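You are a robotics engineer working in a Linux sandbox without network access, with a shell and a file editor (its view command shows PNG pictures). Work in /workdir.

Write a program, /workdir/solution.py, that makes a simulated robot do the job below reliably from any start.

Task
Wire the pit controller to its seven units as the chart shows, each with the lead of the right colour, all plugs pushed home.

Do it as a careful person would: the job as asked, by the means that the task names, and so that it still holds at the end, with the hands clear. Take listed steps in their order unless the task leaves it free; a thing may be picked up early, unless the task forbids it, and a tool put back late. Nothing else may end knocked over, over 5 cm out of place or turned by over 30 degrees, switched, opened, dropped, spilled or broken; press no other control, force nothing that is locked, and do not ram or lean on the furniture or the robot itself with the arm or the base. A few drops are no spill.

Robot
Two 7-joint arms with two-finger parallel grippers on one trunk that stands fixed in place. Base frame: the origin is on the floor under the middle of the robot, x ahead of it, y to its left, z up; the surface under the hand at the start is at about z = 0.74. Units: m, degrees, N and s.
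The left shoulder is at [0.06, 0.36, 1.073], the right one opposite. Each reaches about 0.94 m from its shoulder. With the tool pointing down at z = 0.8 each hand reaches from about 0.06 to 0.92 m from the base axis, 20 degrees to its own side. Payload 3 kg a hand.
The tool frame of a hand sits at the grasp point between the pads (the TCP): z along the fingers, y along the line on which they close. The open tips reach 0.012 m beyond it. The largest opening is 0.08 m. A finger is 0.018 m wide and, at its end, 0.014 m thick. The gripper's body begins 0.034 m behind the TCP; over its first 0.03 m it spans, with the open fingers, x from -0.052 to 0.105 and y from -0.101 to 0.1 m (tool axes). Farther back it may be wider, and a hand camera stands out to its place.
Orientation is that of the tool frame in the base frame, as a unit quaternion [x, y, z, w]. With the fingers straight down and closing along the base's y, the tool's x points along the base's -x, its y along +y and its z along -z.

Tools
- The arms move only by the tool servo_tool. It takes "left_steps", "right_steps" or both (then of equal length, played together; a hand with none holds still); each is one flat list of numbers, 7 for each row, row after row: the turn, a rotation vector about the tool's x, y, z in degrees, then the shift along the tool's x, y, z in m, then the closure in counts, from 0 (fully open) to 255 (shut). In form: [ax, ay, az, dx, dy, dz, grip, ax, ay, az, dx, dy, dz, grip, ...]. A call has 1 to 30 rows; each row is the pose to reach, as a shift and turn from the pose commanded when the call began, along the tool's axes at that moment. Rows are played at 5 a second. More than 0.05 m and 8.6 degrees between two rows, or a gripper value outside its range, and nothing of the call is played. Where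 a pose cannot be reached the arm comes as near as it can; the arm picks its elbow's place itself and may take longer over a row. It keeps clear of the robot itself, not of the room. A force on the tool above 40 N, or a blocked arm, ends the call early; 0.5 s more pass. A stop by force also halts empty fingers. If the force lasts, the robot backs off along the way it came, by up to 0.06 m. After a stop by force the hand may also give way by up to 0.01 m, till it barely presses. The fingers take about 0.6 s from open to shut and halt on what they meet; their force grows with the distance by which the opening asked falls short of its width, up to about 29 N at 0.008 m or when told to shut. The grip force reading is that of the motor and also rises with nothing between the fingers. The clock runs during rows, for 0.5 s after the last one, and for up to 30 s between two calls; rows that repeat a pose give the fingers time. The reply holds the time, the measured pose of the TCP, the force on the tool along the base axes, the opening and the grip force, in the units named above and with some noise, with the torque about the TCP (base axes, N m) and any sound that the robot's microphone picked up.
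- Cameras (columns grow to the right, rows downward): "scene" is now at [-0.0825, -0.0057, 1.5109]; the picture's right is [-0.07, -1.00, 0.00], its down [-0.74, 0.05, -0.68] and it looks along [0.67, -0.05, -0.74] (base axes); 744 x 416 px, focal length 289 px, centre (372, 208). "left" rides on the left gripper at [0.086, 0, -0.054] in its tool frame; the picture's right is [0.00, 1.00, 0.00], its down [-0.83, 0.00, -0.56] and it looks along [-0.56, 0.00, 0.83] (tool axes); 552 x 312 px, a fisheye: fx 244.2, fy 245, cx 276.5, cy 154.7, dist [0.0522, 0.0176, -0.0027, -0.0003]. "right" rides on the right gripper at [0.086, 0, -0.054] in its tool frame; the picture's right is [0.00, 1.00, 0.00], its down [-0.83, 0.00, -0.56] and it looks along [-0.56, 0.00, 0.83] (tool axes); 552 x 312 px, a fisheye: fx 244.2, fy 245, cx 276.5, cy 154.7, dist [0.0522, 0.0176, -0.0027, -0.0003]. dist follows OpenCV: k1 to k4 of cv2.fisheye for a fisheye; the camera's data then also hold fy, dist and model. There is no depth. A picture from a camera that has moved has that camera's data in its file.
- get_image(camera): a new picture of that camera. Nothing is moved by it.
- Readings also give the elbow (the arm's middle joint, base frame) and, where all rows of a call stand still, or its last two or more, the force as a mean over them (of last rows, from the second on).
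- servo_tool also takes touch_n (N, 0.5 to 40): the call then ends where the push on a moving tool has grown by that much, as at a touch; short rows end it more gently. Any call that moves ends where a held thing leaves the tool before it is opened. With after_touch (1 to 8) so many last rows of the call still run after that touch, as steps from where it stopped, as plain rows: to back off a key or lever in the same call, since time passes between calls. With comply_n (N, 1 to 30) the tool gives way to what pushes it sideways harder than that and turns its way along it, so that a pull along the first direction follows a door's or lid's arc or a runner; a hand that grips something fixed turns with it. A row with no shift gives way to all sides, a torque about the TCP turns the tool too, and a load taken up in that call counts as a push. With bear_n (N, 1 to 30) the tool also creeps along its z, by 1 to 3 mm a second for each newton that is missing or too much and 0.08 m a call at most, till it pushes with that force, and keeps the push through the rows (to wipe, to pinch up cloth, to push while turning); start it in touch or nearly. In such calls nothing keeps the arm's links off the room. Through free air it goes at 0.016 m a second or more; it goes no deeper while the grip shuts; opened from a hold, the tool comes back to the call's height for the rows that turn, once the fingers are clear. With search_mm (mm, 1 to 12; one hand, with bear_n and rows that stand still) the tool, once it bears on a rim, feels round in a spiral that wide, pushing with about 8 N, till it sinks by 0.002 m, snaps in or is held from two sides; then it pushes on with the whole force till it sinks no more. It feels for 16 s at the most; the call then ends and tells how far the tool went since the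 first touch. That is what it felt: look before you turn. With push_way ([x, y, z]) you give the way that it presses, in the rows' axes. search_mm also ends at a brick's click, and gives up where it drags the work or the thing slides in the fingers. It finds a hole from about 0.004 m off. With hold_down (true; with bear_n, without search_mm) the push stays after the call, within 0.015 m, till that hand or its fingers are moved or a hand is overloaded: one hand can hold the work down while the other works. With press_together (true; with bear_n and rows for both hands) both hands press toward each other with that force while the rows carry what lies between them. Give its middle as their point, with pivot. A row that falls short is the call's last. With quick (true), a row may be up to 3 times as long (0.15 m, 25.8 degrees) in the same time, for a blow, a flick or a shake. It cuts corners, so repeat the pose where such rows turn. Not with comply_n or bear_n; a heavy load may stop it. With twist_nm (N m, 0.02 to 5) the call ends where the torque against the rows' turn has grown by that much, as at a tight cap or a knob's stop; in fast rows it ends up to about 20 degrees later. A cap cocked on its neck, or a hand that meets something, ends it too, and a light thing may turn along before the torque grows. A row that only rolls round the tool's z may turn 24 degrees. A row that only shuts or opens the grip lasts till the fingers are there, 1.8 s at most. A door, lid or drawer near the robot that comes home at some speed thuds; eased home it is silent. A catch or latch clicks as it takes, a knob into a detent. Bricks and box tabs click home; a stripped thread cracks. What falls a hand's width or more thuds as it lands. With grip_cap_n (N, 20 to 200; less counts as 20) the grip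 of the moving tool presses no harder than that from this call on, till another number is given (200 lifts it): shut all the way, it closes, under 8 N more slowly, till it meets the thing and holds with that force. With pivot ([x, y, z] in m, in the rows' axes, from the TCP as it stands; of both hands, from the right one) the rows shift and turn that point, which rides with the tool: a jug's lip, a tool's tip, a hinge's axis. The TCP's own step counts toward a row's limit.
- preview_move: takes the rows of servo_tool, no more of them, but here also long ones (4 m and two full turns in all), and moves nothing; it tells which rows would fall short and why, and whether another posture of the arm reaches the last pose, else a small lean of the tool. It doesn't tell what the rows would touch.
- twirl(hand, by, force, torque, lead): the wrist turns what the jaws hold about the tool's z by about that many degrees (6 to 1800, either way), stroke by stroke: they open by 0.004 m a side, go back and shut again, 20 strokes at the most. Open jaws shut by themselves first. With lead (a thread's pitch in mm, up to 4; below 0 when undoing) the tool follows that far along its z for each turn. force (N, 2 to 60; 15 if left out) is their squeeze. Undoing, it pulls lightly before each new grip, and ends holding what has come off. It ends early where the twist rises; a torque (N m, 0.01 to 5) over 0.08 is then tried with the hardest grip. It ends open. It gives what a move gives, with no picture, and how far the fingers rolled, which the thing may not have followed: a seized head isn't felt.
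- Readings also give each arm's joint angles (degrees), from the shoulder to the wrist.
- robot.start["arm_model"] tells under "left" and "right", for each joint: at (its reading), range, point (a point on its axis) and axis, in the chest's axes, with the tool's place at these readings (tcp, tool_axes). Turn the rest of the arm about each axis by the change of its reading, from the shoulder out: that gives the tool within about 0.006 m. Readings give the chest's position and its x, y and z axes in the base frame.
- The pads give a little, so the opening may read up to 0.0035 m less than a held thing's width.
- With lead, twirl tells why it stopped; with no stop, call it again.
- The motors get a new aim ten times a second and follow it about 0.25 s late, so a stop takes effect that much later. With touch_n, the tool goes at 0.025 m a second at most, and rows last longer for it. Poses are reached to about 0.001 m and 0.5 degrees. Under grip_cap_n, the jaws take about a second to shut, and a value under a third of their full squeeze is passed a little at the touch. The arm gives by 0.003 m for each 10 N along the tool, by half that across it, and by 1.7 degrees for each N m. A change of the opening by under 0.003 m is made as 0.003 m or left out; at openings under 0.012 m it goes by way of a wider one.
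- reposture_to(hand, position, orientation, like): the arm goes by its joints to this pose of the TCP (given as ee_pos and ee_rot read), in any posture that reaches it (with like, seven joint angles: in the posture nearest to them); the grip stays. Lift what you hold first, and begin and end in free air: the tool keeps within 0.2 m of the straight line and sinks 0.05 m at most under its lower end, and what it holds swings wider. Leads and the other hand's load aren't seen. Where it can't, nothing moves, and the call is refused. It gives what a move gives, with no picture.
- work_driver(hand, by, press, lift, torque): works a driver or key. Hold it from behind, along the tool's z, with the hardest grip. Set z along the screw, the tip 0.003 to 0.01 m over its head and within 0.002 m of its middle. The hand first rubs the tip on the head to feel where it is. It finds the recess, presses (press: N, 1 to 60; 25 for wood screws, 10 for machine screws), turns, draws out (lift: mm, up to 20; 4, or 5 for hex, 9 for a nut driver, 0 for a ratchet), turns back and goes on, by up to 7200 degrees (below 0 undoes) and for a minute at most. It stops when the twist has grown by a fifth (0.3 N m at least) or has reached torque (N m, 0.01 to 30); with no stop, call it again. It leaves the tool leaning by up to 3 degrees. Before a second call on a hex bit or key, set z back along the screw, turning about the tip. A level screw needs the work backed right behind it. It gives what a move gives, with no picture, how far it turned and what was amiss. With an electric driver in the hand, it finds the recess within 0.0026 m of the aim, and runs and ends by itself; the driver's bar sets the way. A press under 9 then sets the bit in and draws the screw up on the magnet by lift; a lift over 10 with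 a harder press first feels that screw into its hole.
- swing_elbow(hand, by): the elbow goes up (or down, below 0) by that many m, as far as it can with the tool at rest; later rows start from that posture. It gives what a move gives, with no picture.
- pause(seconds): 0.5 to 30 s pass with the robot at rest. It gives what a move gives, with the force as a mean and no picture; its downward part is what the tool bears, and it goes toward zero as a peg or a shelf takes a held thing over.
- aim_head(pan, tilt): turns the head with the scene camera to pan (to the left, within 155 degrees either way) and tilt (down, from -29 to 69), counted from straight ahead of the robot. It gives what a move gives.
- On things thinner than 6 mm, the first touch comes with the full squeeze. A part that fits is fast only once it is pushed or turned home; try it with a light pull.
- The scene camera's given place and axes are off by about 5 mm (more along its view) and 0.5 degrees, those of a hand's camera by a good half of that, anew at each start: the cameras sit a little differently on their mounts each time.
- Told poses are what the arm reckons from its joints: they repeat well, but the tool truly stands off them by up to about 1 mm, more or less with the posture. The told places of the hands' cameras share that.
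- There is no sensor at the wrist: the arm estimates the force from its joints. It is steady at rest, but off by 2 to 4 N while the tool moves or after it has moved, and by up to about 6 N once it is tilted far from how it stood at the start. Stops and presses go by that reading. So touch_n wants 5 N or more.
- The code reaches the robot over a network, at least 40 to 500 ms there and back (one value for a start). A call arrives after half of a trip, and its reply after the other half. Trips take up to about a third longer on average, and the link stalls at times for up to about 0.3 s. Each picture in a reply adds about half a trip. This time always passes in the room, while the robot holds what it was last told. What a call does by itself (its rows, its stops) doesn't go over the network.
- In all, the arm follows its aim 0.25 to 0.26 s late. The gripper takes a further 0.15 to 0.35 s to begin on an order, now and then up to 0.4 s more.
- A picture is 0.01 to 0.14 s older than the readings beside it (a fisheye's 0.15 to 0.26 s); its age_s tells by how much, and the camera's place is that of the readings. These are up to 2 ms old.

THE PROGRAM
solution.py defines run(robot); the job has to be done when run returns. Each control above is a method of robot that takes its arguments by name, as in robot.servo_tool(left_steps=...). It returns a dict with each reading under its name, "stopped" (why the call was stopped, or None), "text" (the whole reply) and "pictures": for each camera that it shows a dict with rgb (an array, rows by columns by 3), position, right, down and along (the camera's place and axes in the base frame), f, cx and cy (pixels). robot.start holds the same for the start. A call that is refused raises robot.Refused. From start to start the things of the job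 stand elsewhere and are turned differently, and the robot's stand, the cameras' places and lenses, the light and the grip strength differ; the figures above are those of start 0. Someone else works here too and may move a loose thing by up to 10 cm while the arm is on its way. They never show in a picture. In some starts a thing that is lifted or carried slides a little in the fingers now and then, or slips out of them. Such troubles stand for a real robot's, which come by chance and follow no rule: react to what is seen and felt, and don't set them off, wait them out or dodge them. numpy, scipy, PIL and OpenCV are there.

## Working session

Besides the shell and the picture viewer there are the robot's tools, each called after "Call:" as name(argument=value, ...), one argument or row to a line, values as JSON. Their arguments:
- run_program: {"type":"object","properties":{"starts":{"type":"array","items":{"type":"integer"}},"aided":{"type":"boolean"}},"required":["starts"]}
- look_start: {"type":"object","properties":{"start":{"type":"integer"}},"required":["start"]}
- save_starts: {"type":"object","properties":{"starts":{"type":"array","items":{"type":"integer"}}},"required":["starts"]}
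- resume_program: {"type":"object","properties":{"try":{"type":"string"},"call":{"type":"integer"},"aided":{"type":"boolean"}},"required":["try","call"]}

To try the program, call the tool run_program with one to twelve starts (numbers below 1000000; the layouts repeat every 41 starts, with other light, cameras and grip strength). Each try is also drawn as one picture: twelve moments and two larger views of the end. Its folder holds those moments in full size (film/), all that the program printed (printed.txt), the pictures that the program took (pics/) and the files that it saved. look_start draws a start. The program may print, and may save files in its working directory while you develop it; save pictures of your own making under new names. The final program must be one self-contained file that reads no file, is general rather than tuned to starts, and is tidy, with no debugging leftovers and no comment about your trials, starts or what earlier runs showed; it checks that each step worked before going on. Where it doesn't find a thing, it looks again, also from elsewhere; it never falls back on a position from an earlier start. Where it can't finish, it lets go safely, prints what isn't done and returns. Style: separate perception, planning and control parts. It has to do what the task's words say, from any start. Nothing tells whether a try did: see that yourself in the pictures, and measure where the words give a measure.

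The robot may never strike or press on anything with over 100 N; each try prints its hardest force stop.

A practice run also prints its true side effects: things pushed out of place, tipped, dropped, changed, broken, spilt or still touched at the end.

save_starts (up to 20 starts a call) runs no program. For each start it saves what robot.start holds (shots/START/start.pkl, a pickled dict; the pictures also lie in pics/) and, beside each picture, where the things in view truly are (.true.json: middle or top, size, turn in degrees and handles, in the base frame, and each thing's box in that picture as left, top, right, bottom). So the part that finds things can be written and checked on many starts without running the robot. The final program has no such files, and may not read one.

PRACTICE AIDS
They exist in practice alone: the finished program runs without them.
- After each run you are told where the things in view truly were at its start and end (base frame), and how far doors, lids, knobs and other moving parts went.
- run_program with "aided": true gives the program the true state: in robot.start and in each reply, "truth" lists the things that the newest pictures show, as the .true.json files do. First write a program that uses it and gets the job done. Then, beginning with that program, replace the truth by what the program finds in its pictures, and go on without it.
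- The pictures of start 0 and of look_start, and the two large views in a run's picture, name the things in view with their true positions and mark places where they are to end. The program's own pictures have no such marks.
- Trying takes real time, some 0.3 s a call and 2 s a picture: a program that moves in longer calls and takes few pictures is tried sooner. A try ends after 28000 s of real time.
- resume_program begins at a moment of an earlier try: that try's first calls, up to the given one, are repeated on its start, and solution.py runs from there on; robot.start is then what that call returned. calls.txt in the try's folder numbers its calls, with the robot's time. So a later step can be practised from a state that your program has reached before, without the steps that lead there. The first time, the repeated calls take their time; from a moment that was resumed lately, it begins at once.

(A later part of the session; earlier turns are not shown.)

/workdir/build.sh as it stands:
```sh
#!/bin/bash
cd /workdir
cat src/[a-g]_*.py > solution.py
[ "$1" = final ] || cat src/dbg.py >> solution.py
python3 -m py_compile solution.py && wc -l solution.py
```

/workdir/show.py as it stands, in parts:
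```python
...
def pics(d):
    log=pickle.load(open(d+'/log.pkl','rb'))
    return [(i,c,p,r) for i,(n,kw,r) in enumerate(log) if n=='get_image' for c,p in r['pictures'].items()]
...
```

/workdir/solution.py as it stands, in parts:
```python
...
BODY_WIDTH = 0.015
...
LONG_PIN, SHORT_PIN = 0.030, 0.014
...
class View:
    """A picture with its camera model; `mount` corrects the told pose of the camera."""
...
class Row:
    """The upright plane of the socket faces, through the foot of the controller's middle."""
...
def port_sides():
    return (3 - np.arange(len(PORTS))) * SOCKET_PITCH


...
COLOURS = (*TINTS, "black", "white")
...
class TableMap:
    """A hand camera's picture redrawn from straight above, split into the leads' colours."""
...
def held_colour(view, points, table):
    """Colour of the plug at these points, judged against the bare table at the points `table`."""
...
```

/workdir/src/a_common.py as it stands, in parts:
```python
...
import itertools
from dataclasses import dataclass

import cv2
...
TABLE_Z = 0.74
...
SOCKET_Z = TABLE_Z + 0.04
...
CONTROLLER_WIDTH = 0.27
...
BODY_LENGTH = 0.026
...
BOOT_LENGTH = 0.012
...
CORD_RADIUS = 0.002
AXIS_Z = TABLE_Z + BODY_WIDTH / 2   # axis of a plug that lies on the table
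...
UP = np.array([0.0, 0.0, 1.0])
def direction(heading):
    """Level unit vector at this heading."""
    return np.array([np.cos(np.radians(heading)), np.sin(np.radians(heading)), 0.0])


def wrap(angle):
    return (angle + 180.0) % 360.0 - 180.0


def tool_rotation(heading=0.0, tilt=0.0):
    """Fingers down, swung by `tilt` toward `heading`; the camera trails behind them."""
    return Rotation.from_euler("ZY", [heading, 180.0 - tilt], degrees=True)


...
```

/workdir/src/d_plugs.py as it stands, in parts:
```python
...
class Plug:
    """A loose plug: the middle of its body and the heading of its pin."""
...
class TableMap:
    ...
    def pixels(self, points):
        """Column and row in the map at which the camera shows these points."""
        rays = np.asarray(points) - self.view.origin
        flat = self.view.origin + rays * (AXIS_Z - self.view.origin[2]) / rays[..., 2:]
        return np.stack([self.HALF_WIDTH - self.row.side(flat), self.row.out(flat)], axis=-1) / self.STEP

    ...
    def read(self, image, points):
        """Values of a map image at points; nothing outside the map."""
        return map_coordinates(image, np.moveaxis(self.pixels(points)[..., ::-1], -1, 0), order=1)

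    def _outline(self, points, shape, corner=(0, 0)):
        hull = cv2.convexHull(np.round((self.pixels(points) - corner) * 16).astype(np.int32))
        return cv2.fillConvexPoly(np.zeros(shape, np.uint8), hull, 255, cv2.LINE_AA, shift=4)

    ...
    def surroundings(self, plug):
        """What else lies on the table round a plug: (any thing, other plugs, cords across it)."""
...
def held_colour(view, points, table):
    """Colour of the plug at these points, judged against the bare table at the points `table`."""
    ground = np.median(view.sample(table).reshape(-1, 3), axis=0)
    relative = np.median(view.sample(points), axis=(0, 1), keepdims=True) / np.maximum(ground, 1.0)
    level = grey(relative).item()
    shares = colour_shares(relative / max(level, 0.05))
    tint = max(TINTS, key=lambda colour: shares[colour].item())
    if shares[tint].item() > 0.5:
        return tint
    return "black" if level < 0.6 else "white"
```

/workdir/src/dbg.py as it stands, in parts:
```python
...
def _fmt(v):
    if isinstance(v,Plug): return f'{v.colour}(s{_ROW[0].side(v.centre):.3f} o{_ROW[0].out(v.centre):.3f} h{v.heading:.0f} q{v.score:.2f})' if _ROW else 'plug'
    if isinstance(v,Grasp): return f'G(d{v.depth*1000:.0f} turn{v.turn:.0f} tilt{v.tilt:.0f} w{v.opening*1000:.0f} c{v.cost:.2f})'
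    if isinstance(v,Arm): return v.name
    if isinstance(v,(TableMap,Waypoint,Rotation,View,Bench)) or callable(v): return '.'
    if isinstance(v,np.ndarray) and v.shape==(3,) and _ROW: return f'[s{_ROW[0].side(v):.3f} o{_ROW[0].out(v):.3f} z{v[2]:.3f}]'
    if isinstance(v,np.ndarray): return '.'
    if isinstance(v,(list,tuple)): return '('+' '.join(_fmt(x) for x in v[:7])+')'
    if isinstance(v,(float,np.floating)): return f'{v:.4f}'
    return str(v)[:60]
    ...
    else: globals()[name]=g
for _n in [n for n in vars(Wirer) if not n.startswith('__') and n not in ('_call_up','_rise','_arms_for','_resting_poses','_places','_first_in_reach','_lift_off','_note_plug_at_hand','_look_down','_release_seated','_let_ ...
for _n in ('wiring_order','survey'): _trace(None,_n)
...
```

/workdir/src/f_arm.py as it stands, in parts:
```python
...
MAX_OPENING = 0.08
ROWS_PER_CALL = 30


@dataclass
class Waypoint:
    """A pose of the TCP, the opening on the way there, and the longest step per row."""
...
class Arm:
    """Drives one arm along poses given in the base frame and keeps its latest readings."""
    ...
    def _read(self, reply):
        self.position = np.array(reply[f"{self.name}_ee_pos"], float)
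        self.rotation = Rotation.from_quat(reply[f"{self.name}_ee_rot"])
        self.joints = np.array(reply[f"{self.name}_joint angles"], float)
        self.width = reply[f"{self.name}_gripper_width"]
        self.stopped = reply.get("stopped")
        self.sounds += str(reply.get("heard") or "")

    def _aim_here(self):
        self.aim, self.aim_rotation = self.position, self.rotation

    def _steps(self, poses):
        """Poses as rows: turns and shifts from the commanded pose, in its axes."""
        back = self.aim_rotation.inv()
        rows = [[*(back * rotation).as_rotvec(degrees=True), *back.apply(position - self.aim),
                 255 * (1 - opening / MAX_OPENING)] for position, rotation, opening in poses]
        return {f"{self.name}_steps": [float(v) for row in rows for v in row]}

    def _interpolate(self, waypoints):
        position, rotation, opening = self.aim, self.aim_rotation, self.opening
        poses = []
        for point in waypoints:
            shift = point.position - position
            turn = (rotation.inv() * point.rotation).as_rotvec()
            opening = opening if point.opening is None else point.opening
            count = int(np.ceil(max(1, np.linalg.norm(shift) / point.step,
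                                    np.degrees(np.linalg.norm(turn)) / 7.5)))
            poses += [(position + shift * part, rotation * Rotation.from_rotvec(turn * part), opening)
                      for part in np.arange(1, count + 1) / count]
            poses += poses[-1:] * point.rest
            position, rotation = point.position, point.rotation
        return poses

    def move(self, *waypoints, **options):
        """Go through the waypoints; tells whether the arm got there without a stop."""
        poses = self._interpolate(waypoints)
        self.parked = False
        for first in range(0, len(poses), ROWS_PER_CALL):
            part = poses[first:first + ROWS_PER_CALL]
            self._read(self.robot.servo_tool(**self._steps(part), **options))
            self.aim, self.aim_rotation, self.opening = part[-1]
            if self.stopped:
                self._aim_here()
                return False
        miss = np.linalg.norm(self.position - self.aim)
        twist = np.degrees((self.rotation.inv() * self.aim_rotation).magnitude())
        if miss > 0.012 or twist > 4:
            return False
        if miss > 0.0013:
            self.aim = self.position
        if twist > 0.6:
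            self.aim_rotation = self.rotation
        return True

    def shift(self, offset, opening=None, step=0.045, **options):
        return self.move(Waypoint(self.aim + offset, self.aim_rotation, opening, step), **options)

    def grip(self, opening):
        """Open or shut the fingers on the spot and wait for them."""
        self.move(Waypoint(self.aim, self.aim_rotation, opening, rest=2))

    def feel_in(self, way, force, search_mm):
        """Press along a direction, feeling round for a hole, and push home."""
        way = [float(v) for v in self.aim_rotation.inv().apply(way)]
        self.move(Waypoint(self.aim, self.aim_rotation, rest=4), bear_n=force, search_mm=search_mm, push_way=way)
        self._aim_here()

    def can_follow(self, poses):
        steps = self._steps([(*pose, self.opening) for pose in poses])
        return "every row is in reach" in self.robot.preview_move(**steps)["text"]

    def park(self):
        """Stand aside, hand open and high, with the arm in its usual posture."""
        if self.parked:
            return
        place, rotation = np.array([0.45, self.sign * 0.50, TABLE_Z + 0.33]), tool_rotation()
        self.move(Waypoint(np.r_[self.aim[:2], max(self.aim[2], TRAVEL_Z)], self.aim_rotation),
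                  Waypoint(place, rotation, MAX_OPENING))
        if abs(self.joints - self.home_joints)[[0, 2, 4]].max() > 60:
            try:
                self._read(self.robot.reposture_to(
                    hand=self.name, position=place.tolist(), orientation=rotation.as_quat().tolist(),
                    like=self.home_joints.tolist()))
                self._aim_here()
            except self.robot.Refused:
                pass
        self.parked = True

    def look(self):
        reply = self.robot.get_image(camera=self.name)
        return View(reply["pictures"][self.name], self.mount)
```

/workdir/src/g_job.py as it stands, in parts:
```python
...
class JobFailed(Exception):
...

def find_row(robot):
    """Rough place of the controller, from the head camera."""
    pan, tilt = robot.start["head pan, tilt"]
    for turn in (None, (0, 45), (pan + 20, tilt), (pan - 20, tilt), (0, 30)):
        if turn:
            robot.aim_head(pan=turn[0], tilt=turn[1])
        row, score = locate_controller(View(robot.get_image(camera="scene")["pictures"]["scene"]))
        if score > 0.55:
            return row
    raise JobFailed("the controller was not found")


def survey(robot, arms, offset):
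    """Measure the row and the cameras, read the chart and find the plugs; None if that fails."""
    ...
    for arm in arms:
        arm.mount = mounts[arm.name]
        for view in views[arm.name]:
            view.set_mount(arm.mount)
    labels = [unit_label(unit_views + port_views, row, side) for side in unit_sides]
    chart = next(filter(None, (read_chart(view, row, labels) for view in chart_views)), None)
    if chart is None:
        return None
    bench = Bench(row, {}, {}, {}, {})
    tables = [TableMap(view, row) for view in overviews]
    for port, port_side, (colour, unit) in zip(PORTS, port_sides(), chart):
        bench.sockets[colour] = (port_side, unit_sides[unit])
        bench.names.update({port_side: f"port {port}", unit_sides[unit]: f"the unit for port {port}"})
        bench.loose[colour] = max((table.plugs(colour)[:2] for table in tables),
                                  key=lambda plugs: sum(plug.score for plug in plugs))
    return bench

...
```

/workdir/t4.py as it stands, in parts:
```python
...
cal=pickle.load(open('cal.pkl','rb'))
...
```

```bash
cd /workdir && cp -r src src_v1 && cat > src/e_plan.py <<'E'
# =============================================================================
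# Planning: reach and room for the hand
# =============================================================================

SHOULDER = np.array([0.06, 0.36, 1.073])
CAMERA_IN_TOOL = np.array([0.086, 0.0, -0.054])
STRETCH_RANGE = (0.24, 0.69)        # shoulder to wrist
INSERT_TILT = 30.0                  # keeps the hand off the faces and its camera off the table
CARRY_Z = TABLE_Z + 0.085
TRAVEL_Z = TABLE_Z + 0.15
LANE_OUT = 0.12                     # carried plugs travel this far in front of the faces
PLUG_OUT = BODY_LENGTH + BOOT_LENGTH    # where the cord leaves a seated plug


def stretch(sign, position, rotation):
    """Distance from the shoulder to the wrist that a pose asks of the arm on that side."""
    axis = rotation.apply(UP)
    flange = position - 0.207 * axis - SHOULDER * (1, sign, 1)
    along = flange @ axis
    return np.hypot(along, np.linalg.norm(flange - along * axis) - 0.088)


def strain(sign, *poses):
    """0 for poses in the middle of an arm's reach, over 1 if one of them is out of it."""
    low, high = STRETCH_RANGE
    return max(abs(2 * (stretch(sign, *pose) - low) / (high - low) - 1) for pose in poses)


def lookout_pose(sign, row, spot, distance):
    """A pose within reach from which the hand camera looks down on a spot most steeply."""
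    side, out = row.side(spot), np.clip(row.out(spot), 0.07, 0.27)
    toward_shoulder = np.sign(row.side(SHOULDER * (1, sign, 1)) - side)
    poses = []
    for shift, tilt in ((0, -10), (0, 0), (0.05, 0), (0.05, 10), (0.1, 10), (0.15, 10), (0.25, 10), (0, -20)):
        rotation = tool_rotation(row.heading, tilt)
        sight = tool_rotation(row.heading, tilt + 22).apply(UP)
        camera = row.point(side + toward_shoulder * shift, out, AXIS_Z) - distance * sight
        poses.append((camera - rotation.apply(CAMERA_IN_TOOL), rotation))
    return min(poses, key=lambda pose: max(strain(sign, pose), 0.9))


def hand_points(opening):
    """Points on the outside of the fingers, the hand and its camera, in the tool frame."""
    def grid(xs, ys, zs):
        return np.array(list(itertools.product(xs, ys, zs)))

    fingers = np.outer((-1, 1), opening / 2 + np.array([0.0, 0.007, 0.014])).ravel()
    return np.vstack([grid((-0.009, 0.009), fingers, (0.0125, 0.0, -0.015)),
                      grid((-0.012, 0.012), (-opening / 2 - 0.026, opening / 2 + 0.026), (-0.02,)),
                      grid((-0.028, 0.0, 0.028), np.linspace(-0.101, 0.101, 15), (-0.034,)),
                      grid((-0.032, 0.032), (-0.101, 0.101), (-0.06, -0.1)),
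                      grid((-0.052,), (-0.02, 0.02), (-0.0445, -0.08)),
                      grid((0.075, 0.092, 0.105), (-0.013, 0.013), (-0.05,))])


def hand_is_free(row, seated_sides, position, rotation, opening):
    """Whether the hand can come down to a pose past the faces, the seated plugs and their stiff cord ends."""
    points = position + rotation.apply(hand_points(opening))
    out = row.out(points)
    top = np.interp(out, (PLUG_OUT, PLUG_OUT + 0.003, PLUG_OUT + 0.04, PLUG_OUT + 0.041),
                    (SOCKET_Z + 0.012, SOCKET_Z + 0.003, SOCKET_Z - 0.008, TABLE_Z))
    low = row.side(points[points[:, 2] < top])
    return out.min() > 0.004 and not any((abs(low - side) < 0.011).any() for side in seated_sides)


# =============================================================================
# Planning: grasps
# =============================================================================

def at_socket(row, colour, side, gap):
    """A plug that points at a socket, with its body `gap` in front of the face."""
    return Plug(colour, row.point(side, gap + BODY_LENGTH / 2), row.heading)


@dataclass
class Grasp:
    """A way to take a plug: `depth` behind its body's front, the tool turned by `turn` against it."""

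    plug: Plug
    depth: float
    turn: float
    tilt: float
    opening: float
    clearance: float        # of the fingertips over the table
    cost: float = 0.0

    @property
    def rise(self):
        """Height of the TCP over the plug's axis."""
        tilt = np.radians(self.tilt)
        return TABLE_Z + self.clearance + 0.0125 * np.cos(tilt) + 0.009 * np.sin(tilt) - AXIS_Z

    @property
    def reversed(self):
        return abs(self.turn) > 90

    @property
    def pose(self):
        return self.carrying(self.plug)[0], tool_rotation(self.plug.heading + self.turn, self.tilt)

    def carrying(self, place):
        """The pose that brings the held plug, squared up by the fingers, to a place."""
        return (place.point(BODY_LENGTH / 2 - self.depth) + self.rise * UP,
                tool_rotation(place.heading + 180 * self.reversed, self.tilt))

    def route(self, row, place, other_end):
        """Poses that draw the plug back and take it over the other leads till it is before or above a place.

        The way is as high as its length makes worthwhile and the cord to `other_end` allows.
        """
        (start, rotation), (end, end_rotation) = self.pose, self.carrying(place)
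        pointing_in = abs(wrap(self.plug.heading - row.heading)) < 70
        drawn = start - 0.02 * pointing_in * direction(self.plug.heading) + 0.012 * UP
        first, last = (row.point(row.side(point), max(row.out(point), LANE_OUT), CARRY_Z) for point in (drawn, end))
        turn = (end_rotation * rotation.inv()).as_rotvec()
        poses = [(drawn, rotation), (first, rotation)]
        for part in (0.2, 0.5, 0.8):
            point = first + part * (last - first)
            slack = np.sqrt(max(0.32 ** 2 - np.sum((point - other_end)[:2] ** 2), 0.0)) - (CARRY_Z - TABLE_Z)
            lift = np.clip(min(slack, np.linalg.norm(last - first) - 0.08), 0.0, 0.12)
            upright = Rotation.from_euler("Y", self.tilt * lift / 0.16, degrees=True)
            poses.append((point + lift * UP, Rotation.from_rotvec(turn * min(2 * part, 1)) * rotation * upright))
        return poses + [(last, end_rotation)]


def crowding(table, layers, grasp):
    """How much the fingers and the camera of a grasp would come down on other things."""
    position, _ = grasp.pose
    frame = Plug("", np.r_[position[:2], AXIS_Z], grasp.plug.heading + grasp.turn)
    reach = grasp.opening / 2 + 0.015
    fingers = frame.point(*np.meshgrid(np.arange(-0.010, 0.0101 + grasp.tilt / 6000, 0.002),
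                                       np.arange(-reach, reach, 0.002)))
    things, bodies, across = (4 * table.read(layer, fingers).sum() for layer in layers)
    cost = things / (400 if grasp.clearance > 2 * CORD_RADIUS else 60) + bodies / 20 + across / 50
    if grasp.tilt > 25:
        camera = frame.point(*np.meshgrid(np.arange(-0.116, -0.096, 0.002), np.arange(-0.014, 0.0141, 0.002)))
        cost += 4 * table.read(layers[1], camera).sum() / 150
    return cost


def rank_grasps(table, seated_sides, grasps, failed):
    """The grasps that have room, the cheapest first; those like a `failed` one come late."""
    layers = table.surroundings(grasps[0].plug)
    grasps = [grasp for grasp in grasps if hand_is_free(table.row, seated_sides, *grasp.pose, grasp.opening)]
    for grasp in grasps:
        grasp.cost += crowding(table, layers, grasp)
        grasp.cost += sum(0.7 + 0.5 * (abs(grasp.turn - other.turn) < 5) for other in failed
                          if grasp.tilt == other.tilt and np.linalg.norm(grasp.pose[0] - other.pose[0]) < 0.009)
    return sorted(grasps, key=lambda grasp: grasp.cost)


def inserting_grasps(plug, side):
    """Grasps by the rear of the body, which leave room to push the plug home at this socket."""
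    depths = (0.026, 0.028) if abs(side) < CONTROLLER_WIDTH / 2 else (0.026, 0.028, 0.023, 0.020)
    jaws = [(0, 0.030, 0.0), (0, 0.023, 0.25)]
    jaws += [(way * turn, 0.030 + turn / 2500, turn / 30) for turn in (10, 20) for way in (-1, 1)]
    return [Grasp(plug, depth, turn, INSERT_TILT, opening, clearance, cost + extra + 50 * abs(depth - 0.026))
            for depth in depths for turn, opening, cost in jaws for clearance, extra in ((0.002, 0.0), (0.0045, 0.2))]


def shifting_grasps(plug):
    """Grasps anywhere from the body to the cord that are good enough to move the plug."""
    grasps = []
    for depth, turn, (tilt, flip) in itertools.product(
            (0.006, 0.013, 0.020, 0.026, 0.034, 0.046, 0.058, 0.070), (0, -15, 15, -30, 30),
            ((INSERT_TILT, 0), (0, 0), (0, 180))):
        on_cord = depth > PLUG_OUT
        heading = wrap(plug.heading + turn + flip)
        if abs(heading) > (45 if tilt else 110) or (on_cord and tilt):
            continue
        cost = (0.5 * (depth > BODY_LENGTH) + 0.7 * on_cord + 10 * abs(depth - 0.015) + abs(turn) / 40
                + abs(heading) / 200 + 0.3 * (flip > 0) + 0.2 * (tilt > 0))
        opening = (0.020 if on_cord else 0.028) + abs(turn) / 2500
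        grasps.append(Grasp(plug, depth, turn + flip, tilt, opening, 0.001 if on_cord else 0.0045, cost))
    return grasps


# =============================================================================
# Planning: which plug goes where, and when
# =============================================================================

CORD_LENGTH = 0.42
IN_THE_WAY = 0.025          # a plug this near to where a wired cord will lie is set aside,
WELL_CLEAR = 0.05           # to a place this far from it


@dataclass
class Bench:
    """What is known of the work: the row, each lead's two sockets, and where its plugs are."""

    row: Row
    sockets: dict = field(default_factory=dict)     # colour -> sides of its two sockets
    names: dict = field(default_factory=dict)       # side -> what to call that socket
    loose: dict = field(default_factory=dict)       # colour -> loose plugs as last seen
    seated: dict = field(default_factory=dict)      # side -> width of the plug that is home there

    def open_sockets(self, colour):
        return [side for side in self.sockets[colour] if side not in self.seated]

    def note(self, table, colour):
        """Take over what a map shows of a lead; plugs outside the map are remembered."""
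        seen = table.plugs(colour)
        unseen = [plug for plug in self.loose.get(colour, ()) if not table.shows(plug.centre)
                  and all(np.linalg.norm(plug.centre - other.centre) > 0.03 for other in seen)]
        ranked = sorted(seen + unseen, key=lambda plug: -plug.score + 0.15 * (plug in unseen))
        self.loose[colour] = ranked[:len(self.open_sockets(colour))]

    def forget(self, plug):
        self.loose[plug.colour] = [other for other in self.loose[plug.colour] if other is not plug]

    def other_end(self, plug):
        """Where the other plug of the same lead is; the plug's own place if that isn't known."""
        ends = [self.row.point(side, BODY_LENGTH / 2) for side in self.sockets[plug.colour] if side in self.seated]
        ends += [other.centre for other in self.loose[plug.colour] if other is not plug]
        return ends[0] if ends else plug.centre

    def clearance(self, colour, point):
        """Distance of a point from the area that a lead will take once it is wired; negative inside."""
        low, high = sorted(self.sockets[colour])
        depth = PLUG_OUT + 0.45 * np.sqrt(max(CORD_LENGTH ** 2 - (high - low) ** 2, 0.0))
        shoulder = min(0.3 * (high - low), 0.5 * (high - low) - 0.03)
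        area = np.float32([(low, -1), (low, 0.09), (low + shoulder, depth),
                           (high - shoulder, depth), (high, 0.09), (high, -1)])
        return -cv2.pointPolygonTest(area, (float(self.row.side(point)), float(self.row.out(point))), True)


def wiring_order(bench, colours):
    """The order of the leads in which the fewest plugs have to be set aside or passed over."""
    covered, passed = {}, {}
    for wired, waiting in itertools.permutations(colours, 2):
        way = [*bench.sockets[wired], *(bench.row.side(plug.centre) for plug in bench.loose[wired])]
        plugs = bench.loose[waiting]
        covered[wired, waiting] = {plug for plug in plugs if bench.clearance(wired, plug.centre) < IN_THE_WAY}
        passed[wired, waiting] = sum(min(way) < bench.row.side(plug.centre) < max(way) for plug in plugs)

    def effort(order):
        pairs = list(itertools.combinations(order, 2))
        return len(set().union(*(covered[pair] for pair in pairs))) + 0.3 * sum(passed[pair] for pair in pairs)

    return list(min(itertools.permutations(colours), key=effort))


@dataclass
class Step:
    """A plug to move: into `socket` if there is one, else (or if that can't be) toward `goal`."""

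    plug: Plug
    goal: np.ndarray
    socket: float = None
    keep_clear_of: tuple = ()       # leads that will be wired before this one


def next_step(bench, colour):
    """The next move of a lead. Its ends never pass each other, as that would curl the cord."""
    row, sockets = bench.row, sorted(bench.open_sockets(colour))
    plugs = sorted(bench.loose[colour], key=lambda plug: row.side(plug.centre))

    def plug_in(plug, socket):
        return Step(plug, row.point(np.mean([socket, row.side(plug.centre)]), 0.14, AXIS_Z), socket)

    if len(plugs) == 1:
        return plug_in(plugs[0], min(sockets, key=lambda side: abs(side - row.side(plugs[0].centre))))
    options = [(np.linalg.norm(other.centre - row.point(socket, BODY_LENGTH / 2)), way, plug, other, socket)
               for way, plug, other, socket in zip((-1, 1), plugs, plugs[::-1], sockets)
               if way * (socket - row.side(other.centre)) > 0]
    span, way, plug, other, socket = min(options, key=lambda option: abs(option[0] - 0.2))
    if span < CORD_LENGTH + 0.03:
        return plug_in(plug, socket)
    if np.linalg.norm(plug.centre - other.centre) > 0.18:
        return Step(other, row.point(row.side(plug.centre) - way * 0.06, 0.2, AXIS_Z))
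    return Step(plug, row.point(row.side(other.centre) + way * 0.3, 0.2, AXIS_Z))


def free_places(bench, table, step):
    """Places on bare table, with their costs, where the plug of a step may be laid; the best first."""
    row, plug = bench.row, step.plug
    other_end = bench.other_end(plug)
    own_side = row.side(plug.centre) if step.socket is None else step.socket
    way = np.sign(own_side - row.side(other_end))
    reach = max(0.33, np.linalg.norm(plug.centre - other_end))
    own = np.linalg.norm(np.indices(table.bare.shape).T - table.pixels(plug.centre)[::-1], axis=-1).T < 45
    taken = 1 - table.bare - np.where(own, table.shares[plug.colour],
                                      0.9 * (table.shares[plug.colour] - table.bodies[plug.colour]))
    footprint = np.meshgrid(np.arange(-0.034, 0.038, 0.004), np.arange(-0.032, 0.0321, 0.002))
    places = []
    for side, out in itertools.product(np.arange(-0.55, 0.551, 0.0125), np.arange(0.09, 0.28, 0.015)):
        place = Plug(plug.colour, row.point(side, out, AXIS_Z), row.heading, plug.score)
        if (np.linalg.norm(place.centre - step.goal) > 0.3 or np.linalg.norm(place.centre - other_end) > reach
                or (way and way * (side - row.side(other_end)) < 0.04)
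                or any(bench.clearance(colour, place.centre) < WELL_CLEAR for colour in step.keep_clear_of)):
            continue
        cover = 1 - table.read(1 - taken, place.point(*footprint)).mean()
        places.append((15 * max(cover - 0.01, 0) + 6 * np.linalg.norm(place.centre - step.goal), place))
    return sorted(places, key=lambda pair: pair[0])


E
python3 - <<'E'
import re
p='/workdir/src/a_common.py'; s=open(p).read()
s=s.replace("from dataclasses import dataclass\n","from dataclasses import dataclass, field, replace\n"); open(p,'w').write(s)
p='/workdir/src/d_plugs.py'; s=open(p).read()
s=s.replace("@dataclass\nclass Plug:","@dataclass(eq=False)\nclass Plug:")
s=s.replace('level < 0.6 else','level < 0.4 else')
s=s.replace('''    def _outline(self, points''','''    def shows(self, spot):
        """Whether a plug at this spot would be wholly in the map."""
        around = Plug("", spot, self.row.heading).point(*np.meshgrid((-0.025, 0.012), (-0.02, 0.02)))
        return self.read(self.valid.astype(np.float32), around).min() > 0.5

    def _outline(self, points''')
open(p,'w').write(s)
p='/workdir/src/f_arm.py'; s=open(p).read()
old=s[s.index("    def move(self"):s.index("    def shift(self")]
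new='''    def _play(self, poses, **options):
        """One call of the servo; afterwards the aim is again what the robot was last told."""
        self.parked = False
        self._read(self.robot.servo_tool(**self._steps(poses), **options))
        self.aim, self.aim_rotation, self.opening = poses[-1]
        miss = np.linalg.norm(self.position - self.aim)
        twist = np.degrees((self.rotation.inv() * self.aim_rotation).magnitude())
        if self.stopped or miss > 0.0013:
            self.aim = self.position
        if self.stopped or twist > 0.6:
            self.aim_rotation = self.rotation
        return not self.stopped and miss < 0.005 and twist < 3

    def move(self, *waypoints, **options):
        """Go through the waypoints; tells whether the arm got there without a stop."""
        while True:
            poses = self._interpolate(waypoints)
            if len(poses) <= ROWS_PER_CALL:
                return self._play(poses, **options)
            if not self._play(poses[:ROWS_PER_CALL], **options):
                return False
            waypoints = [Waypoint(*pose, step=0.049) for pose in poses[ROWS_PER_CALL:]]

'''
s=s.replace(old,new)
old=s[s.index("    def feel_in("):s.index("    def can_follow(")]
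new='''    def _bear(self, way, force, offsets, **options):
        poses = [(self.aim + offset, self.aim_rotation, self.opening) for offset in offsets]
        way = [float(v) for v in self.aim_rotation.inv().apply(way)]
        self._play(poses, bear_n=force, push_way=way, **options)
        self._aim_here()

    def feel_in(self, way, force, search_mm):
        """Bear along a level direction and feel round for a hole."""
        self._bear(way, force, np.zeros((5, 3)), search_mm=search_mm)

    def press(self, way, force, wiggle=0.0):
        """Press along a level direction, aiming as much lower as the arm gives upward under that force."""
        angles = np.arange(22 if wiggle else 8) * np.pi / 4
        circle = np.outer(np.cos(angles), np.cross(UP, way)) + np.outer(np.sin(angles), UP)
        circle[-2:] = 0
        self._bear(way, force, wiggle * circle - UPWARD_GIVE * force * UP)

'''
s=s.replace(old,new)
s=s.replace("ROWS_PER_CALL = 30\n","ROWS_PER_CALL = 30\nUPWARD_GIVE = 0.00005       # per newton of level push on the tilted tool\n")
s=s.replace(".max() > 60:",".max() > 45:")
s=s.replace("np.degrees(np.linalg.norm(turn)) / 7.5)))","np.degrees(np.linalg.norm(turn)) / 7.5) - 0.1))")
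open(p,'w').write(s)
E
sed -n 50,70p src/f_arm.py
```

```text
                 255 * (1 - opening / MAX_OPENING)] for position, rotation, opening in poses]
        return {f"{self.name}_steps": [float(v) for row in rows for v in row]}

    def _interpolate(self, waypoints):
        position, rotation, opening = self.aim, self.aim_rotation, self.opening
        poses = []
        for point in waypoints:
            shift = point.position - position
            turn = (rotation.inv() * point.rotation).as_rotvec()
            opening = opening if point.opening is None else point.opening
            count = int(np.ceil(max(1, np.linalg.norm(shift) / point.step,
                                    np.degrees(np.linalg.norm(turn)) / 7.5) - 0.1))
            poses += [(position + shift * part, rotation * Rotation.from_rotvec(turn * part), opening)
                      for part in np.arange(1, count + 1) / count]
            poses += poses[-1:] * point.rest
            position, rotation = point.position, point.rotation
        return poses

    def _play(self, poses, **options):
        """One call of the servo; afterwards the aim is again what the robot was last told."""
        self.parked = False
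```

```bash
cd /workdir && python3 - <<'E'
p='/workdir/src/f_arm.py'; s=open(p).read()
s=s.replace("/ 7.5) - 0.1))","/ 7.5)))").replace("Waypoint(*pose, step=0.049)","Waypoint(*pose)")
s=s.replace('''    def park(self):''','''    def rising(self):
        """The waypoint straight above the hand from which it can travel over the table."""
        return Waypoint(np.r_[self.aim[:2], max(self.aim[2], TRAVEL_Z)], self.aim_rotation)

    def park(self):''')
s=s.replace('''        self.move(Waypoint(np.r_[self.aim[:2], max(self.aim[2], TRAVEL_Z)], self.aim_rotation),
                  Waypoint(place, rotation, MAX_OPENING))
''','''        self.move(self.rising(), Waypoint(place, rotation, MAX_OPENING))
''')
open(p,'w').write(s)
p='/workdir/src/g_job.py'; s=open(p).read()
head=s[:s.index("# =============================================================================\n# Control: moving plugs")]
a=head.index("@dataclass\nclass Bench"); b=head.index("def find_row")
head=head[:a]+head[b:]
head=head.replace("Bench(row, {}, {}, {}, {})","Bench(row)")
body='''# =============================================================================
# Control: moving plugs
# =============================================================================

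TOUCH_N = 6
SNAG_N = 10
FEEL_N = 12
PUSH_N = 24
HARD_PUSH_N = 30
PLUG_WIDTHS = (0.0125, 0.0215)      # what the fingers read on a body, lying flat or on its edge
NOTHING_WIDTH = 0.0015
CLOSE_LOOK, WIDE_LOOK = 0.25, 0.34  # distances of the hand camera


def on_body(arm):
    return PLUG_WIDTHS[0] < arm.width < PLUG_WIDTHS[1]


class Wirer:
    """Takes the loose plugs to their sockets, with one arm at work at a time."""

    def __init__(self, arms, bench):
        self.arms, self.bench, self.row = arms, bench, bench.row

    # ---- looking ------------------------------------------------------------

    def _call_up(self, arm):
        for other in self.arms:
            if other is not arm:
                other.park()

    def _arms_for(self, spot, goal):
        """The arms in the order of their fitness to take a plug from a spot to a goal."""
        rotation = tool_rotation(self.row.heading, INSERT_TILT)

        def unfitness(arm):
            both = strain(arm.sign, (spot, rotation), (goal, rotation))
            if both < 1:
                return both - 0.3 * (not arm.parked) * (both < 0.85)
            return 1 + strain(arm.sign, (spot, tool_rotation()))

        return sorted(self.arms, key=unfitness)

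    def _look_down(self, arm, spot, distance):
        self._call_up(arm)
        lookout = Waypoint(*lookout_pose(arm.sign, self.row, spot, distance), MAX_OPENING, rest=1)
        if not arm.move(arm.rising(), lookout) or arm.wrist_flipped:
            arm.park()
            arm.move(lookout)
        return TableMap(arm.look(), self.row, self.bench.seated)

    def _look_over(self, side, arm=None):
        """A map of the table's whole depth round this side."""
        spot = self.row.point(side, 0.19, AXIS_Z)
        return self._look_down(arm or self._arms_for(spot, spot)[0], spot, WIDE_LOOK)

    def _search(self, colour):
        """Look along the table till all loose plugs of a lead are known, or everything has been seen."""
        sockets = self.bench.open_sockets(colour)
        near = np.mean([self.row.side(plug.centre) for plug in self.bench.loose[colour]] or self.bench.sockets[colour])
        for side in [near, *sorted((0.45, 0.22, 0.0, -0.22, -0.45), key=lambda side: abs(side - near))]:
            if len(self.bench.loose[colour]) < len(sockets):
                self.bench.note(self._look_over(side), colour)

    def _find(self, colour, plan_step):
        """Look till the plug that `plan_step()` chooses is seen from close above; the step and the map, or None."""
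        for _ in range(5):
            self._search(colour)
            expected = self.bench.loose[colour] and plan_step()
            if not expected:
                return None
            table = self._look_down(self._arms_for_step(expected)[0], expected.plug.centre, CLOSE_LOOK)
            self.bench.forget(expected.plug)
            remembered = list(self.bench.loose[colour])
            self.bench.note(table, colour)
            step = self.bench.loose[colour] and plan_step()
            if step and step.plug not in remembered and np.linalg.norm(step.plug.centre - expected.plug.centre) < 0.06:
                return step, table
        return None

    # ---- choosing an arm and a grasp ----------------------------------------

    def _arms_for_step(self, step):
        goal = step.goal if step.socket is None else self.row.point(step.socket, BODY_LENGTH)
        return self._arms_for(step.plug.centre, goal)

    def _first_in_reach(self, arm, options):
        """The first pair of grasp and place that the arm can follow through, if need be from a fresh posture."""
        while options:
            self._call_up(arm)
            for grasp, place in options:
                position, rotation = grasp.pose
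                route = grasp.route(self.row, place, self.bench.other_end(grasp.plug))
                if arm.can_follow([(np.r_[position[:2], TRAVEL_Z], rotation), grasp.pose, *route, grasp.carrying(place)]):
                    return arm, grasp, place
            if arm.parked:
                break
            arm.park()
        return None

    def _plan_insertion(self, step, table, failed, tolerance):
        place = at_socket(self.row, step.plug.colour, step.socket, 0.0)
        grasps = rank_grasps(table, self.bench.seated, inserting_grasps(step.plug, step.socket), failed)
        by_turn = {grasp.turn: grasp for grasp in reversed(grasps) if grasp.cost < tolerance}
        for arm in self._arms_for_step(step):
            plan = self._first_in_reach(arm, [
                (grasp, place) for grasp in sorted(by_turn.values(), key=lambda grasp: grasp.cost)
                if strain(arm.sign, grasp.pose, grasp.carrying(place)) < 1])
            if plan:
                return plan
        return None

    def _handy_places(self, step, table):
        """Free places, the best first, counting also how well the plug can be taken on from there."""
        rated = []
        for cost, place in free_places(self.bench, table, step)[:150]:
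            pose = Grasp(place, BODY_LENGTH, 0, INSERT_TILT, 0.03, 0.002).pose
            onward = [pose] if step.socket is None else [pose, (self.row.point(step.socket, BODY_LENGTH), pose[1])]
            effort = min(strain(arm.sign, *onward) for arm in self.arms)
            if np.linalg.norm(place.centre - step.plug.centre) > 0.02 or abs(wrap(step.plug.heading - place.heading)) > 30:
                rated.append((cost + min(4 * max(effort - 0.8, 0), 1.5)
                              + 1.5 * (not hand_is_free(self.row, self.bench.seated, *pose, 0.03)), place))
        return [place for _, place in sorted(rated, key=lambda pair: pair[0])]

    def _resting_place(self, arm, grasp, places):
        """The first place at which this arm can lay the plug down, pointing at the row as far as the wrist allows."""
        for place in places:
            if grasp.reversed:
                turned = np.sign(wrap(grasp.plug.heading - self.row.heading))
                place = replace(place, heading=self.row.heading + 80 * turned)
            pose = grasp.carrying(place)
            if strain(arm.sign, pose) < 0.97 and hand_is_free(self.row, self.bench.seated, *pose, grasp.opening):
                return place
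        return None

    def _plan_shift(self, step, table, failed):
        grasps = rank_grasps(table, self.bench.seated, shifting_grasps(step.plug), failed)
        arms = self._arms_for(step.plug.centre, step.goal)
        places = self._handy_places(step, self._look_over(self.row.side(step.goal), arms[0]))
        for arm in arms:
            options = ((grasp, self._resting_place(arm, grasp, places))
                       for grasp in grasps if strain(arm.sign, grasp.pose) < 1)
            plan = self._first_in_reach(arm, list(itertools.islice((pair for pair in options if pair[1]), 8)))
            if plan:
                return plan
        return None

    # ---- handling a plug ----------------------------------------------------

    def _close_at(self, arm, pose, opening):
        """Come down to a pose and shut the fingers; how much higher the hand stands, or None if it was stopped."""
        self._call_up(arm)
        position, rotation = pose
        if not arm.move(arm.rising(), Waypoint(np.r_[position[:2], TRAVEL_Z], rotation, opening),
                        Waypoint(position + 0.045 * UP, rotation, step=0.03)):
            return None
        arm.move(Waypoint(position, rotation, step=0.005), touch_n=TOUCH_N)
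        raised = arm.position[2] - position[2]
        if raised > 0.005:
            return None
        arm.grip(0.0)
        return raised

    def _let_go(self, arm, opening):
        arm.grip(max(opening, arm.width + 0.008 * on_body(arm)))
        arm.move(arm.rising())

    def _carry(self, arm, *poses):
        """Move with a plug in hand, stopping at a snag; tells whether it got there, still held."""
        return arm.move(*(Waypoint(*pose) for pose in poses), touch_n=SNAG_N) and arm.width > NOTHING_WIDTH

    def _take_along(self, arm, grasp, place, *onward):
        arm.shift(0.005 * UP)
        return self._carry(arm, *grasp.route(self.row, place, self.bench.other_end(grasp.plug)), *onward)

    def _put_down(self, arm, grasp, place):
        """Lay the held plug down at a place, or right below the hand if it can't get there."""
        position, rotation = grasp.carrying(place)
        if arm.width > NOTHING_WIDTH:
            if not self._carry(arm, (np.r_[arm.aim[:2], max(arm.aim[2], CARRY_Z)], arm.aim_rotation),
                               (np.r_[position[:2], CARRY_Z], rotation)):
                position, rotation = np.r_[arm.aim[:2], position[2]], arm.aim_rotation
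            arm.move(Waypoint(position + 0.001 * UP, rotation, step=0.005), touch_n=TOUCH_N)
        self.bench.forget(grasp.plug)
        self.bench.loose[place.colour].append(replace(place, centre=np.r_[arm.position[:2], AXIS_Z], score=0.7))
        self._let_go(arm, grasp.opening)

    def _holds(self, arm, grasp):
        """Whether the fingers, which point at the row, are on the body of a plug of the right colour."""
        left, z = np.meshgrid(np.linspace(-0.005, 0.005, 9), np.linspace(0.001, 0.006, 5))
        back = (arm.position + (grasp.depth - BODY_LENGTH) * self.row.inward + left[..., None] * self.row.leftward
                + (z[..., None] - grasp.rise) * UP)
        side, out = np.meshgrid(self.row.side(arm.position) + np.linspace(-0.1, 0.1, 41), np.linspace(0.02, 0.08, 13))
        return on_body(arm) and held_colour(arm.look(), back, self.row.point(side, out, TABLE_Z)) == grasp.plug.colour

    def _insert(self, arm, grasp, side):
        """Push the held plug home; tells whether it snapped in. If not, it is drawn back."""
        arm.sounds = ""
        arm.move(Waypoint(*grasp.carrying(at_socket(self.row, "", side, -0.002)), step=0.004), touch_n=5)
        if on_body(arm):
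            arm.feel_in(self.row.inward, FEEL_N, search_mm=6)
        for force, wiggle in ((PUSH_N, 0.0), (HARD_PUSH_N, 0.0015)):
            if on_body(arm):
                arm.press(self.row.inward, force, wiggle)
            if "snap" in arm.sounds:
                return True
        gap = self.row.out(arm.position) - grasp.depth
        arm.shift((gap - LONG_PIN - 0.015) * self.row.inward, step=0.005)
        return False

    def _leave_seated(self, arm):
        """Open the fingers just enough and draw them up from between the neighbouring plugs."""
        arm.grip(max(arm.width + 0.008, 0.023))
        clear = arm.aim - 0.006 * self.row.inward + 0.03 * UP
        arm.move(Waypoint(clear, arm.aim_rotation, step=0.015),
                 Waypoint(clear - 0.02 * self.row.inward + 0.04 * UP, arm.aim_rotation))

    def _plug_in(self, arm, grasp, place):
        """Take the plug to its socket and push it home; where that fails, lay it back."""
        side = min(self.bench.sockets[place.colour], key=lambda side: abs(side - self.row.side(place.centre)))
        raised = self._close_at(arm, grasp.pose, grasp.opening)
        if raised is None or not on_body(arm):
            self._let_go(arm, grasp.opening)
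            return False
        on_edge = max(arm.width - BODY_WIDTH, 0.0) / 2
        held = replace(grasp, clearance=grasp.clearance + raised * (raised > 0.0012) - on_edge)
        ready = held.carrying(at_socket(self.row, "", side, LONG_PIN + 0.008))
        if self._take_along(arm, grasp, place, ready, ready) and self._holds(arm, held) and self._insert(arm, held, side):
            self.bench.seated[side] = arm.width
            self.bench.forget(grasp.plug)
            self._leave_seated(arm)
            return True
        self._put_down(arm, grasp, grasp.plug)
        return False

    def _shift(self, arm, grasp, place):
        """Move a plug to another place on the table; tells whether it was caught."""
        if self._close_at(arm, grasp.pose, grasp.opening) is None or arm.width < NOTHING_WIDTH:
            self._let_go(arm, grasp.opening)
            return False
        self._take_along(arm, grasp, place)
        self._put_down(arm, grasp, place)
        return True

    # ---- the steps of the job -----------------------------------------------

    def wire(self, colour, tries=12):
        """Get the plugs of a lead home; tells whether both are."""
        failed, shifts = [], 0
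        for _ in range(tries):
            found = self.bench.open_sockets(colour) and self._find(colour, lambda: next_step(self.bench, colour))
            if not found:
                break
            step, table = found
            plan = step.socket is not None and self._plan_insertion(step, table, failed, 1.2 + shifts)
            if plan and self._plug_in(*plan):
                failed, shifts = [], 0
                continue
            if not plan:
                plan = self._plan_shift(step, table, failed)
                if not plan:
                    break
                shifts += self._shift(*plan)
            failed.append(plan[1])
        return not self.bench.open_sockets(colour)

    def make_room(self, order):
        """Set aside the plugs of the later leads on which the first lead of this order would come to lie."""
        def step_aside(colour):
            plug = min(self.bench.loose[colour], key=lambda plug: self.bench.clearance(order[0], plug.centre))
            if self.bench.clearance(order[0], plug.centre) < IN_THE_WAY:
                return Step(plug, plug.centre, keep_clear_of=order[:order.index(colour)])
            return None

        if len(order) > 1:
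            table = self._look_over(np.mean(self.bench.sockets[order[0]]))
            for colour in order:
                self.bench.note(table, colour)
        for colour in order[1:]:
            failed = []
            while len(failed) < 5 and self.bench.loose[colour] and step_aside(colour):
                found = self._find(colour, lambda: step_aside(colour))
                plan = found and self._plan_shift(*found, failed)
                if not plan:
                    break
                self._shift(*plan)
                failed.append(plan[1])

    def press_home(self, side):
        """Take hold of a seated plug and press it till it gives no more; a missing one is struck off."""
        grasp = Grasp(None, BODY_LENGTH + 0.002, 0, INSERT_TILT, max(self.bench.seated[side] + 0.008, 0.023), 0.003)
        pose = grasp.carrying(at_socket(self.row, "", side, 0.0))
        arm = self._arms_for(pose[0], pose[0])[0]
        for _ in range(6):
            if self._close_at(arm, pose, grasp.opening) is None:
                arm.move(arm.rising())
                return
            if arm.width < PLUG_WIDTHS[0]:
                del self.bench.seated[side]
                self._leave_seated(arm)
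                return
            before = self.row.out(arm.position)
            arm.press(self.row.inward, PUSH_N)
            given = before - self.row.out(arm.position)
            self._leave_seated(arm)
            if given < 0.003:
                return


# =============================================================================
# The job
# =============================================================================

def wire_all(arms, bench, rounds=3):
    wirer = Wirer(arms, bench)
    for _ in range(rounds):
        order = wiring_order(bench, [colour for colour in bench.sockets if bench.open_sockets(colour)])
        if not order:
            return
        put_off = []
        while order:
            wirer.make_room(order + put_off)
            colour = order.pop(0)
            if not wirer.wire(colour):
                put_off.append(colour)
        for colour in put_off:
            wirer.wire(colour)
        for side in sorted(bench.seated):
            wirer.press_home(side)


def stand_clear(arm):
    """Lay down whatever the hand still holds, and park it."""
    if NOTHING_WIDTH < arm.width < PLUG_WIDTHS[1] and arm.opening == 0:
        arm.shift((TABLE_Z + 0.02 - arm.aim[2]) * UP, step=0.005, touch_n=TOUCH_N)
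        arm.grip(arm.width + 0.008)
    arm.park()


def run(robot):
    arms = [Arm(robot, "left"), Arm(robot, "right")]
    bench = None
    try:
        for arm in arms:
            arm.park()
        bench = next(filter(None, (survey(robot, arms, offset) for offset in (0.0, 0.02, -0.02))), None)
        if bench is None:
            raise JobFailed("the sockets or the chart could not be made out")
        wire_all(arms, bench)
    except (JobFailed, robot.Refused) as error:
        print(f"Stopped: {error}")
    for arm in arms:
        stand_clear(arm)
    if bench is None:
        print("Not done: no lead is wired.")
        return
    missing = [f"{colour} plug in {bench.names[side]}" for colour in bench.sockets for side in bench.open_sockets(colour)]
    print("Not done: " + ", ".join(missing) + "." if missing else "All plugs are home.")
'''
open(p,'w').write(head+body)
p='/workdir/src/f_arm.py'; s=open(p).read()
s=s.replace('''    def _aim_here(self):''','''    @property
    def wrist_flipped(self):
        return abs(self.joints[4]) > 100 or self.joints[5] < 10

    def _aim_here(self):''')
open(p,'w').write(s)
p='/workdir/src/dbg.py'; s=open(p).read()
s=s.replace("""    if isinstance(v,Arm): return v.name""","""    if isinstance(v,Step): return f'{_fmt(v.plug)}>'+(f'S{v.socket:.3f}' if v.socket is not None else 'aside' if v.keep_clear_of else _fmt(v.goal))
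    if isinstance(v,Arm): return v.name""")
s=s.replace("w{v.opening*1000:.0f} c{v.cost:.2f})'","w{v.opening*1000:.0f} z{v.clearance*1000:.0f} c{v.cost:.2f})'")
s=s.replace("('_call_up','_rise','_arms_for','_resting_poses','_places','_first_in_reach','_lift_off','_note_plug_at_hand','_look_down','_release_seated','_let_go')","('_call_up','_arms_for','_arms_for_step','_resting_place','_handy_places','_first_in_reach','_look_down','_look_over','_search','_leave_seated','_let_go','_take_along')")
s=s.replace("if isinstance(v,(list,tuple)): return '('+' '.join(_fmt(x) for x in v[:7])+')'","if isinstance(v,list) and v and isinstance(v[0],Grasp): return f'failed{len(v)}'\n    if isinstance(v,(list,tuple)): return '('+' '.join(_fmt(x) for x in v[:7] if _fmt(x)!='.')+')'")
open(p,'w').write(s)
E
./build.sh && python3 -m pyflakes solution.py 2>&1 | head
cat > t7.py <<'E'
from t4 import *
from dataclasses import field,replace
exec(open('src/e_plan.py').read()); exec(open('src/f_arm.py').read()); exec(open('src/g_job.py').read())
class A:
    def __init__(s,sign): s.sign=sign; s.parked=True; s.name='lr'[sign<0]
    def park(s): pass
    def can_follow(s,poses): return max(strain(s.sign,p) for p in poses)<1.1
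for d in cal:
    P=pics(d); x,y,h,U,M=cal[d]; row=Row(x,y,h)
    T=[TableMap(View(P[k][2],M[P[k][1]]),row) for k in (1,9)]
    b=Bench(row); b.sockets=dict(zip('yellow black red green purple white blue'.split(),zip(port_sides(),U[[2,0,1,4,3,6,5]])))
    b.loose={c:max((t.plugs(c)[:2] for t in T),key=lambda p:sum(q.score for q in p)) for c in COLOURS}
    t0=time.time(); o=wiring_order(b,list(COLOURS)); print(d,round(x,3),o,round(time.time()-t0,2))
    w=Wirer([A(1),A(-1)],b); s=''
    for i,c in enumerate(o):
        for p in b.loose[c]:
            if any(b.clearance(k,p.centre)<IN_THE_WAY for k in o[:i]):
                t=T[0] if row.side(p.centre)>0 else T[1]; w._look_over=lambda *a:t
                t0=time.time(); pl=w._plan_shift(Step(p,p.centre,keep_clear_of=o[:i]),t,[])
                s+=f' {c[:3]}({row.side(p.centre):.2f},{row.out(p.centre):.2f})>'+(f'{pl[0].name}{pl[1].tilt:.0f}({row.side(pl[2].centre):.2f},{row.out(pl[2].centre):.2f})' if pl else 'None')
    print('  ',s,round(time.time()-t0,1))
    print('  ',[(c[:3],None if st.socket is None else round(st.socket,2)) for c in o for st in [next_step(b,c)]])
E
python3 t7.py 2>&1 | sed 's/np.float64//g'
```

```text
1496 solution.py
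python3.13: No module named pyflakes
runs/009_start0 0.725 ['black', 'red', 'green', 'purple', 'white', 'blue', 'yellow'] 0.05
    whi(0.03,0.11)>r0(0.02,0.17) whi(-0.02,0.10)>r0(-0.01,0.20) blu(0.22,0.16)>l0(0.22,0.24) blu(0.27,0.14)>l0(0.31,0.21) yel(0.34,0.12)>l0(0.35,0.20) yel(0.39,0.10)>l0(0.41,0.14) 0.2
   [('bla', (0.07)), ('red', (0.29)), ('gre', (0.0)), ('pur', (-0.04)), ('whi', (-0.41)), ('blu', None), ('yel', (0.11))]
runs/009_start14 0.675 ['black', 'red', 'green', 'purple', 'white', 'blue', 'yellow'] 0.05
    whi(-0.04,0.08)>r0(-0.04,0.25) whi(0.01,0.09)>l0(-0.00,0.18) blu(0.28,0.04)>l30(0.36,0.18) blu(0.22,0.04)>l30(0.22,0.24) yel(0.38,0.05)>l0(0.39,0.16) 0.1
   [('bla', (0.07)), ('red', (0.29)), ('gre', (0.0)), ('pur', (-0.04)), ('whi', (-0.4)), ('blu', None), ('yel', (0.11))]
runs/009_start21 0.675 ['yellow', 'black', 'red', 'green', 'purple', 'white', 'blue'] 0.05
    bla(0.13,0.12)>l0(0.20,0.27) whi(-0.02,0.06)>r30(-0.03,0.23) whi(0.02,0.09)>r0(0.02,0.17) blu(0.19,0.07)>l0(0.02,0.17) blu(0.24,0.05)>l30(0.25,0.23) 0.2
   [('yel', (0.11)), ('bla', (0.07)), ('red', (0.29)), ('gre', (0.0)), ('pur', (-0.04)), ('whi', (-0.4)), ('blu', None)]
runs/009_start26 0.726 ['black', 'red', 'green', 'purple', 'white', 'blue', 'yellow'] 0.03
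    whi(-0.05,0.07)>r0(-0.04,0.25) whi(0.01,0.08)>r0(0.01,0.16) blu(0.21,0.03)>l30(0.04,0.18) blu(0.26,0.03)>l30(0.41,0.14) yel(0.36,0.11)>l0(0.37,0.16) yel(0.30,0.12)>l0(0.31,0.21) 0.1
   [('bla', (0.39)), ('red', (0.29)), ('gre', (-0.26)), ('pur', (-0.04)), ('whi', (-0.4)), ('blu', None), ('yel', (0.11))]
runs/009_start29 0.576 ['black', 'red', 'green', 'purple', 'white', 'blue', 'yellow'] 0.05
    whi(0.04,0.07)>r30(0.04,0.18) whi(-0.01,0.10)>l0(-0.01,0.20) blu(0.29,0.05)>l0(0.44,0.09) blu(0.24,0.08)>l0(0.24,0.24) yel(0.32,0.14)>r0(0.32,0.27) 0.1
   [('bla', (0.07)), ('red', (0.28)), ('gre', (-0.25)), ('pur', (-0.04)), ('whi', (-0.41)), ('blu', None), ('yel', (0.11))]
runs/009_start5 0.575 ['black', 'red', 'green', 'purple', 'white', 'blue', 'yellow'] 0.05
    whi(0.02,0.09)>l0(0.02,0.16) whi(-0.03,0.10)>l0(-0.14,0.27) blu(0.25,0.14)>r0(0.24,0.24) blu(0.19,0.13)>r0(0.20,0.26) yel(0.29,0.10)>r0(0.29,0.23) yel(0.34,0.11)>l0(0.37,0.17) 0.1
   [('bla', (0.07)), ('red', (0.29)), ('gre', (0.0)), ('pur', (-0.04)), ('whi', (-0.41)), ('blu', None), ('yel', (0.11))]
runs/009_start9 0.775 ['black', 'red', 'green', 'purple', 'white', 'blue', 'yellow'] 0.05
    whi(-0.07,0.04)>r30(-0.33,0.14) whi(-0.03,0.07)>r30(0.01,0.16) blu(0.26,0.03)>l30(0.41,0.14) blu(0.20,0.03)>l30(0.04,0.18) yel(0.32,0.07)>l0(0.31,0.21) yel(0.37,0.07)>l0(0.44,0.09) 0.2
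   [('bla', (0.07)), ('red', None), ('gre', (0.0)), ('pur', (-0.04)), ('whi', (-0.07)), ('blu', None), ('yel', (0.11))]
```

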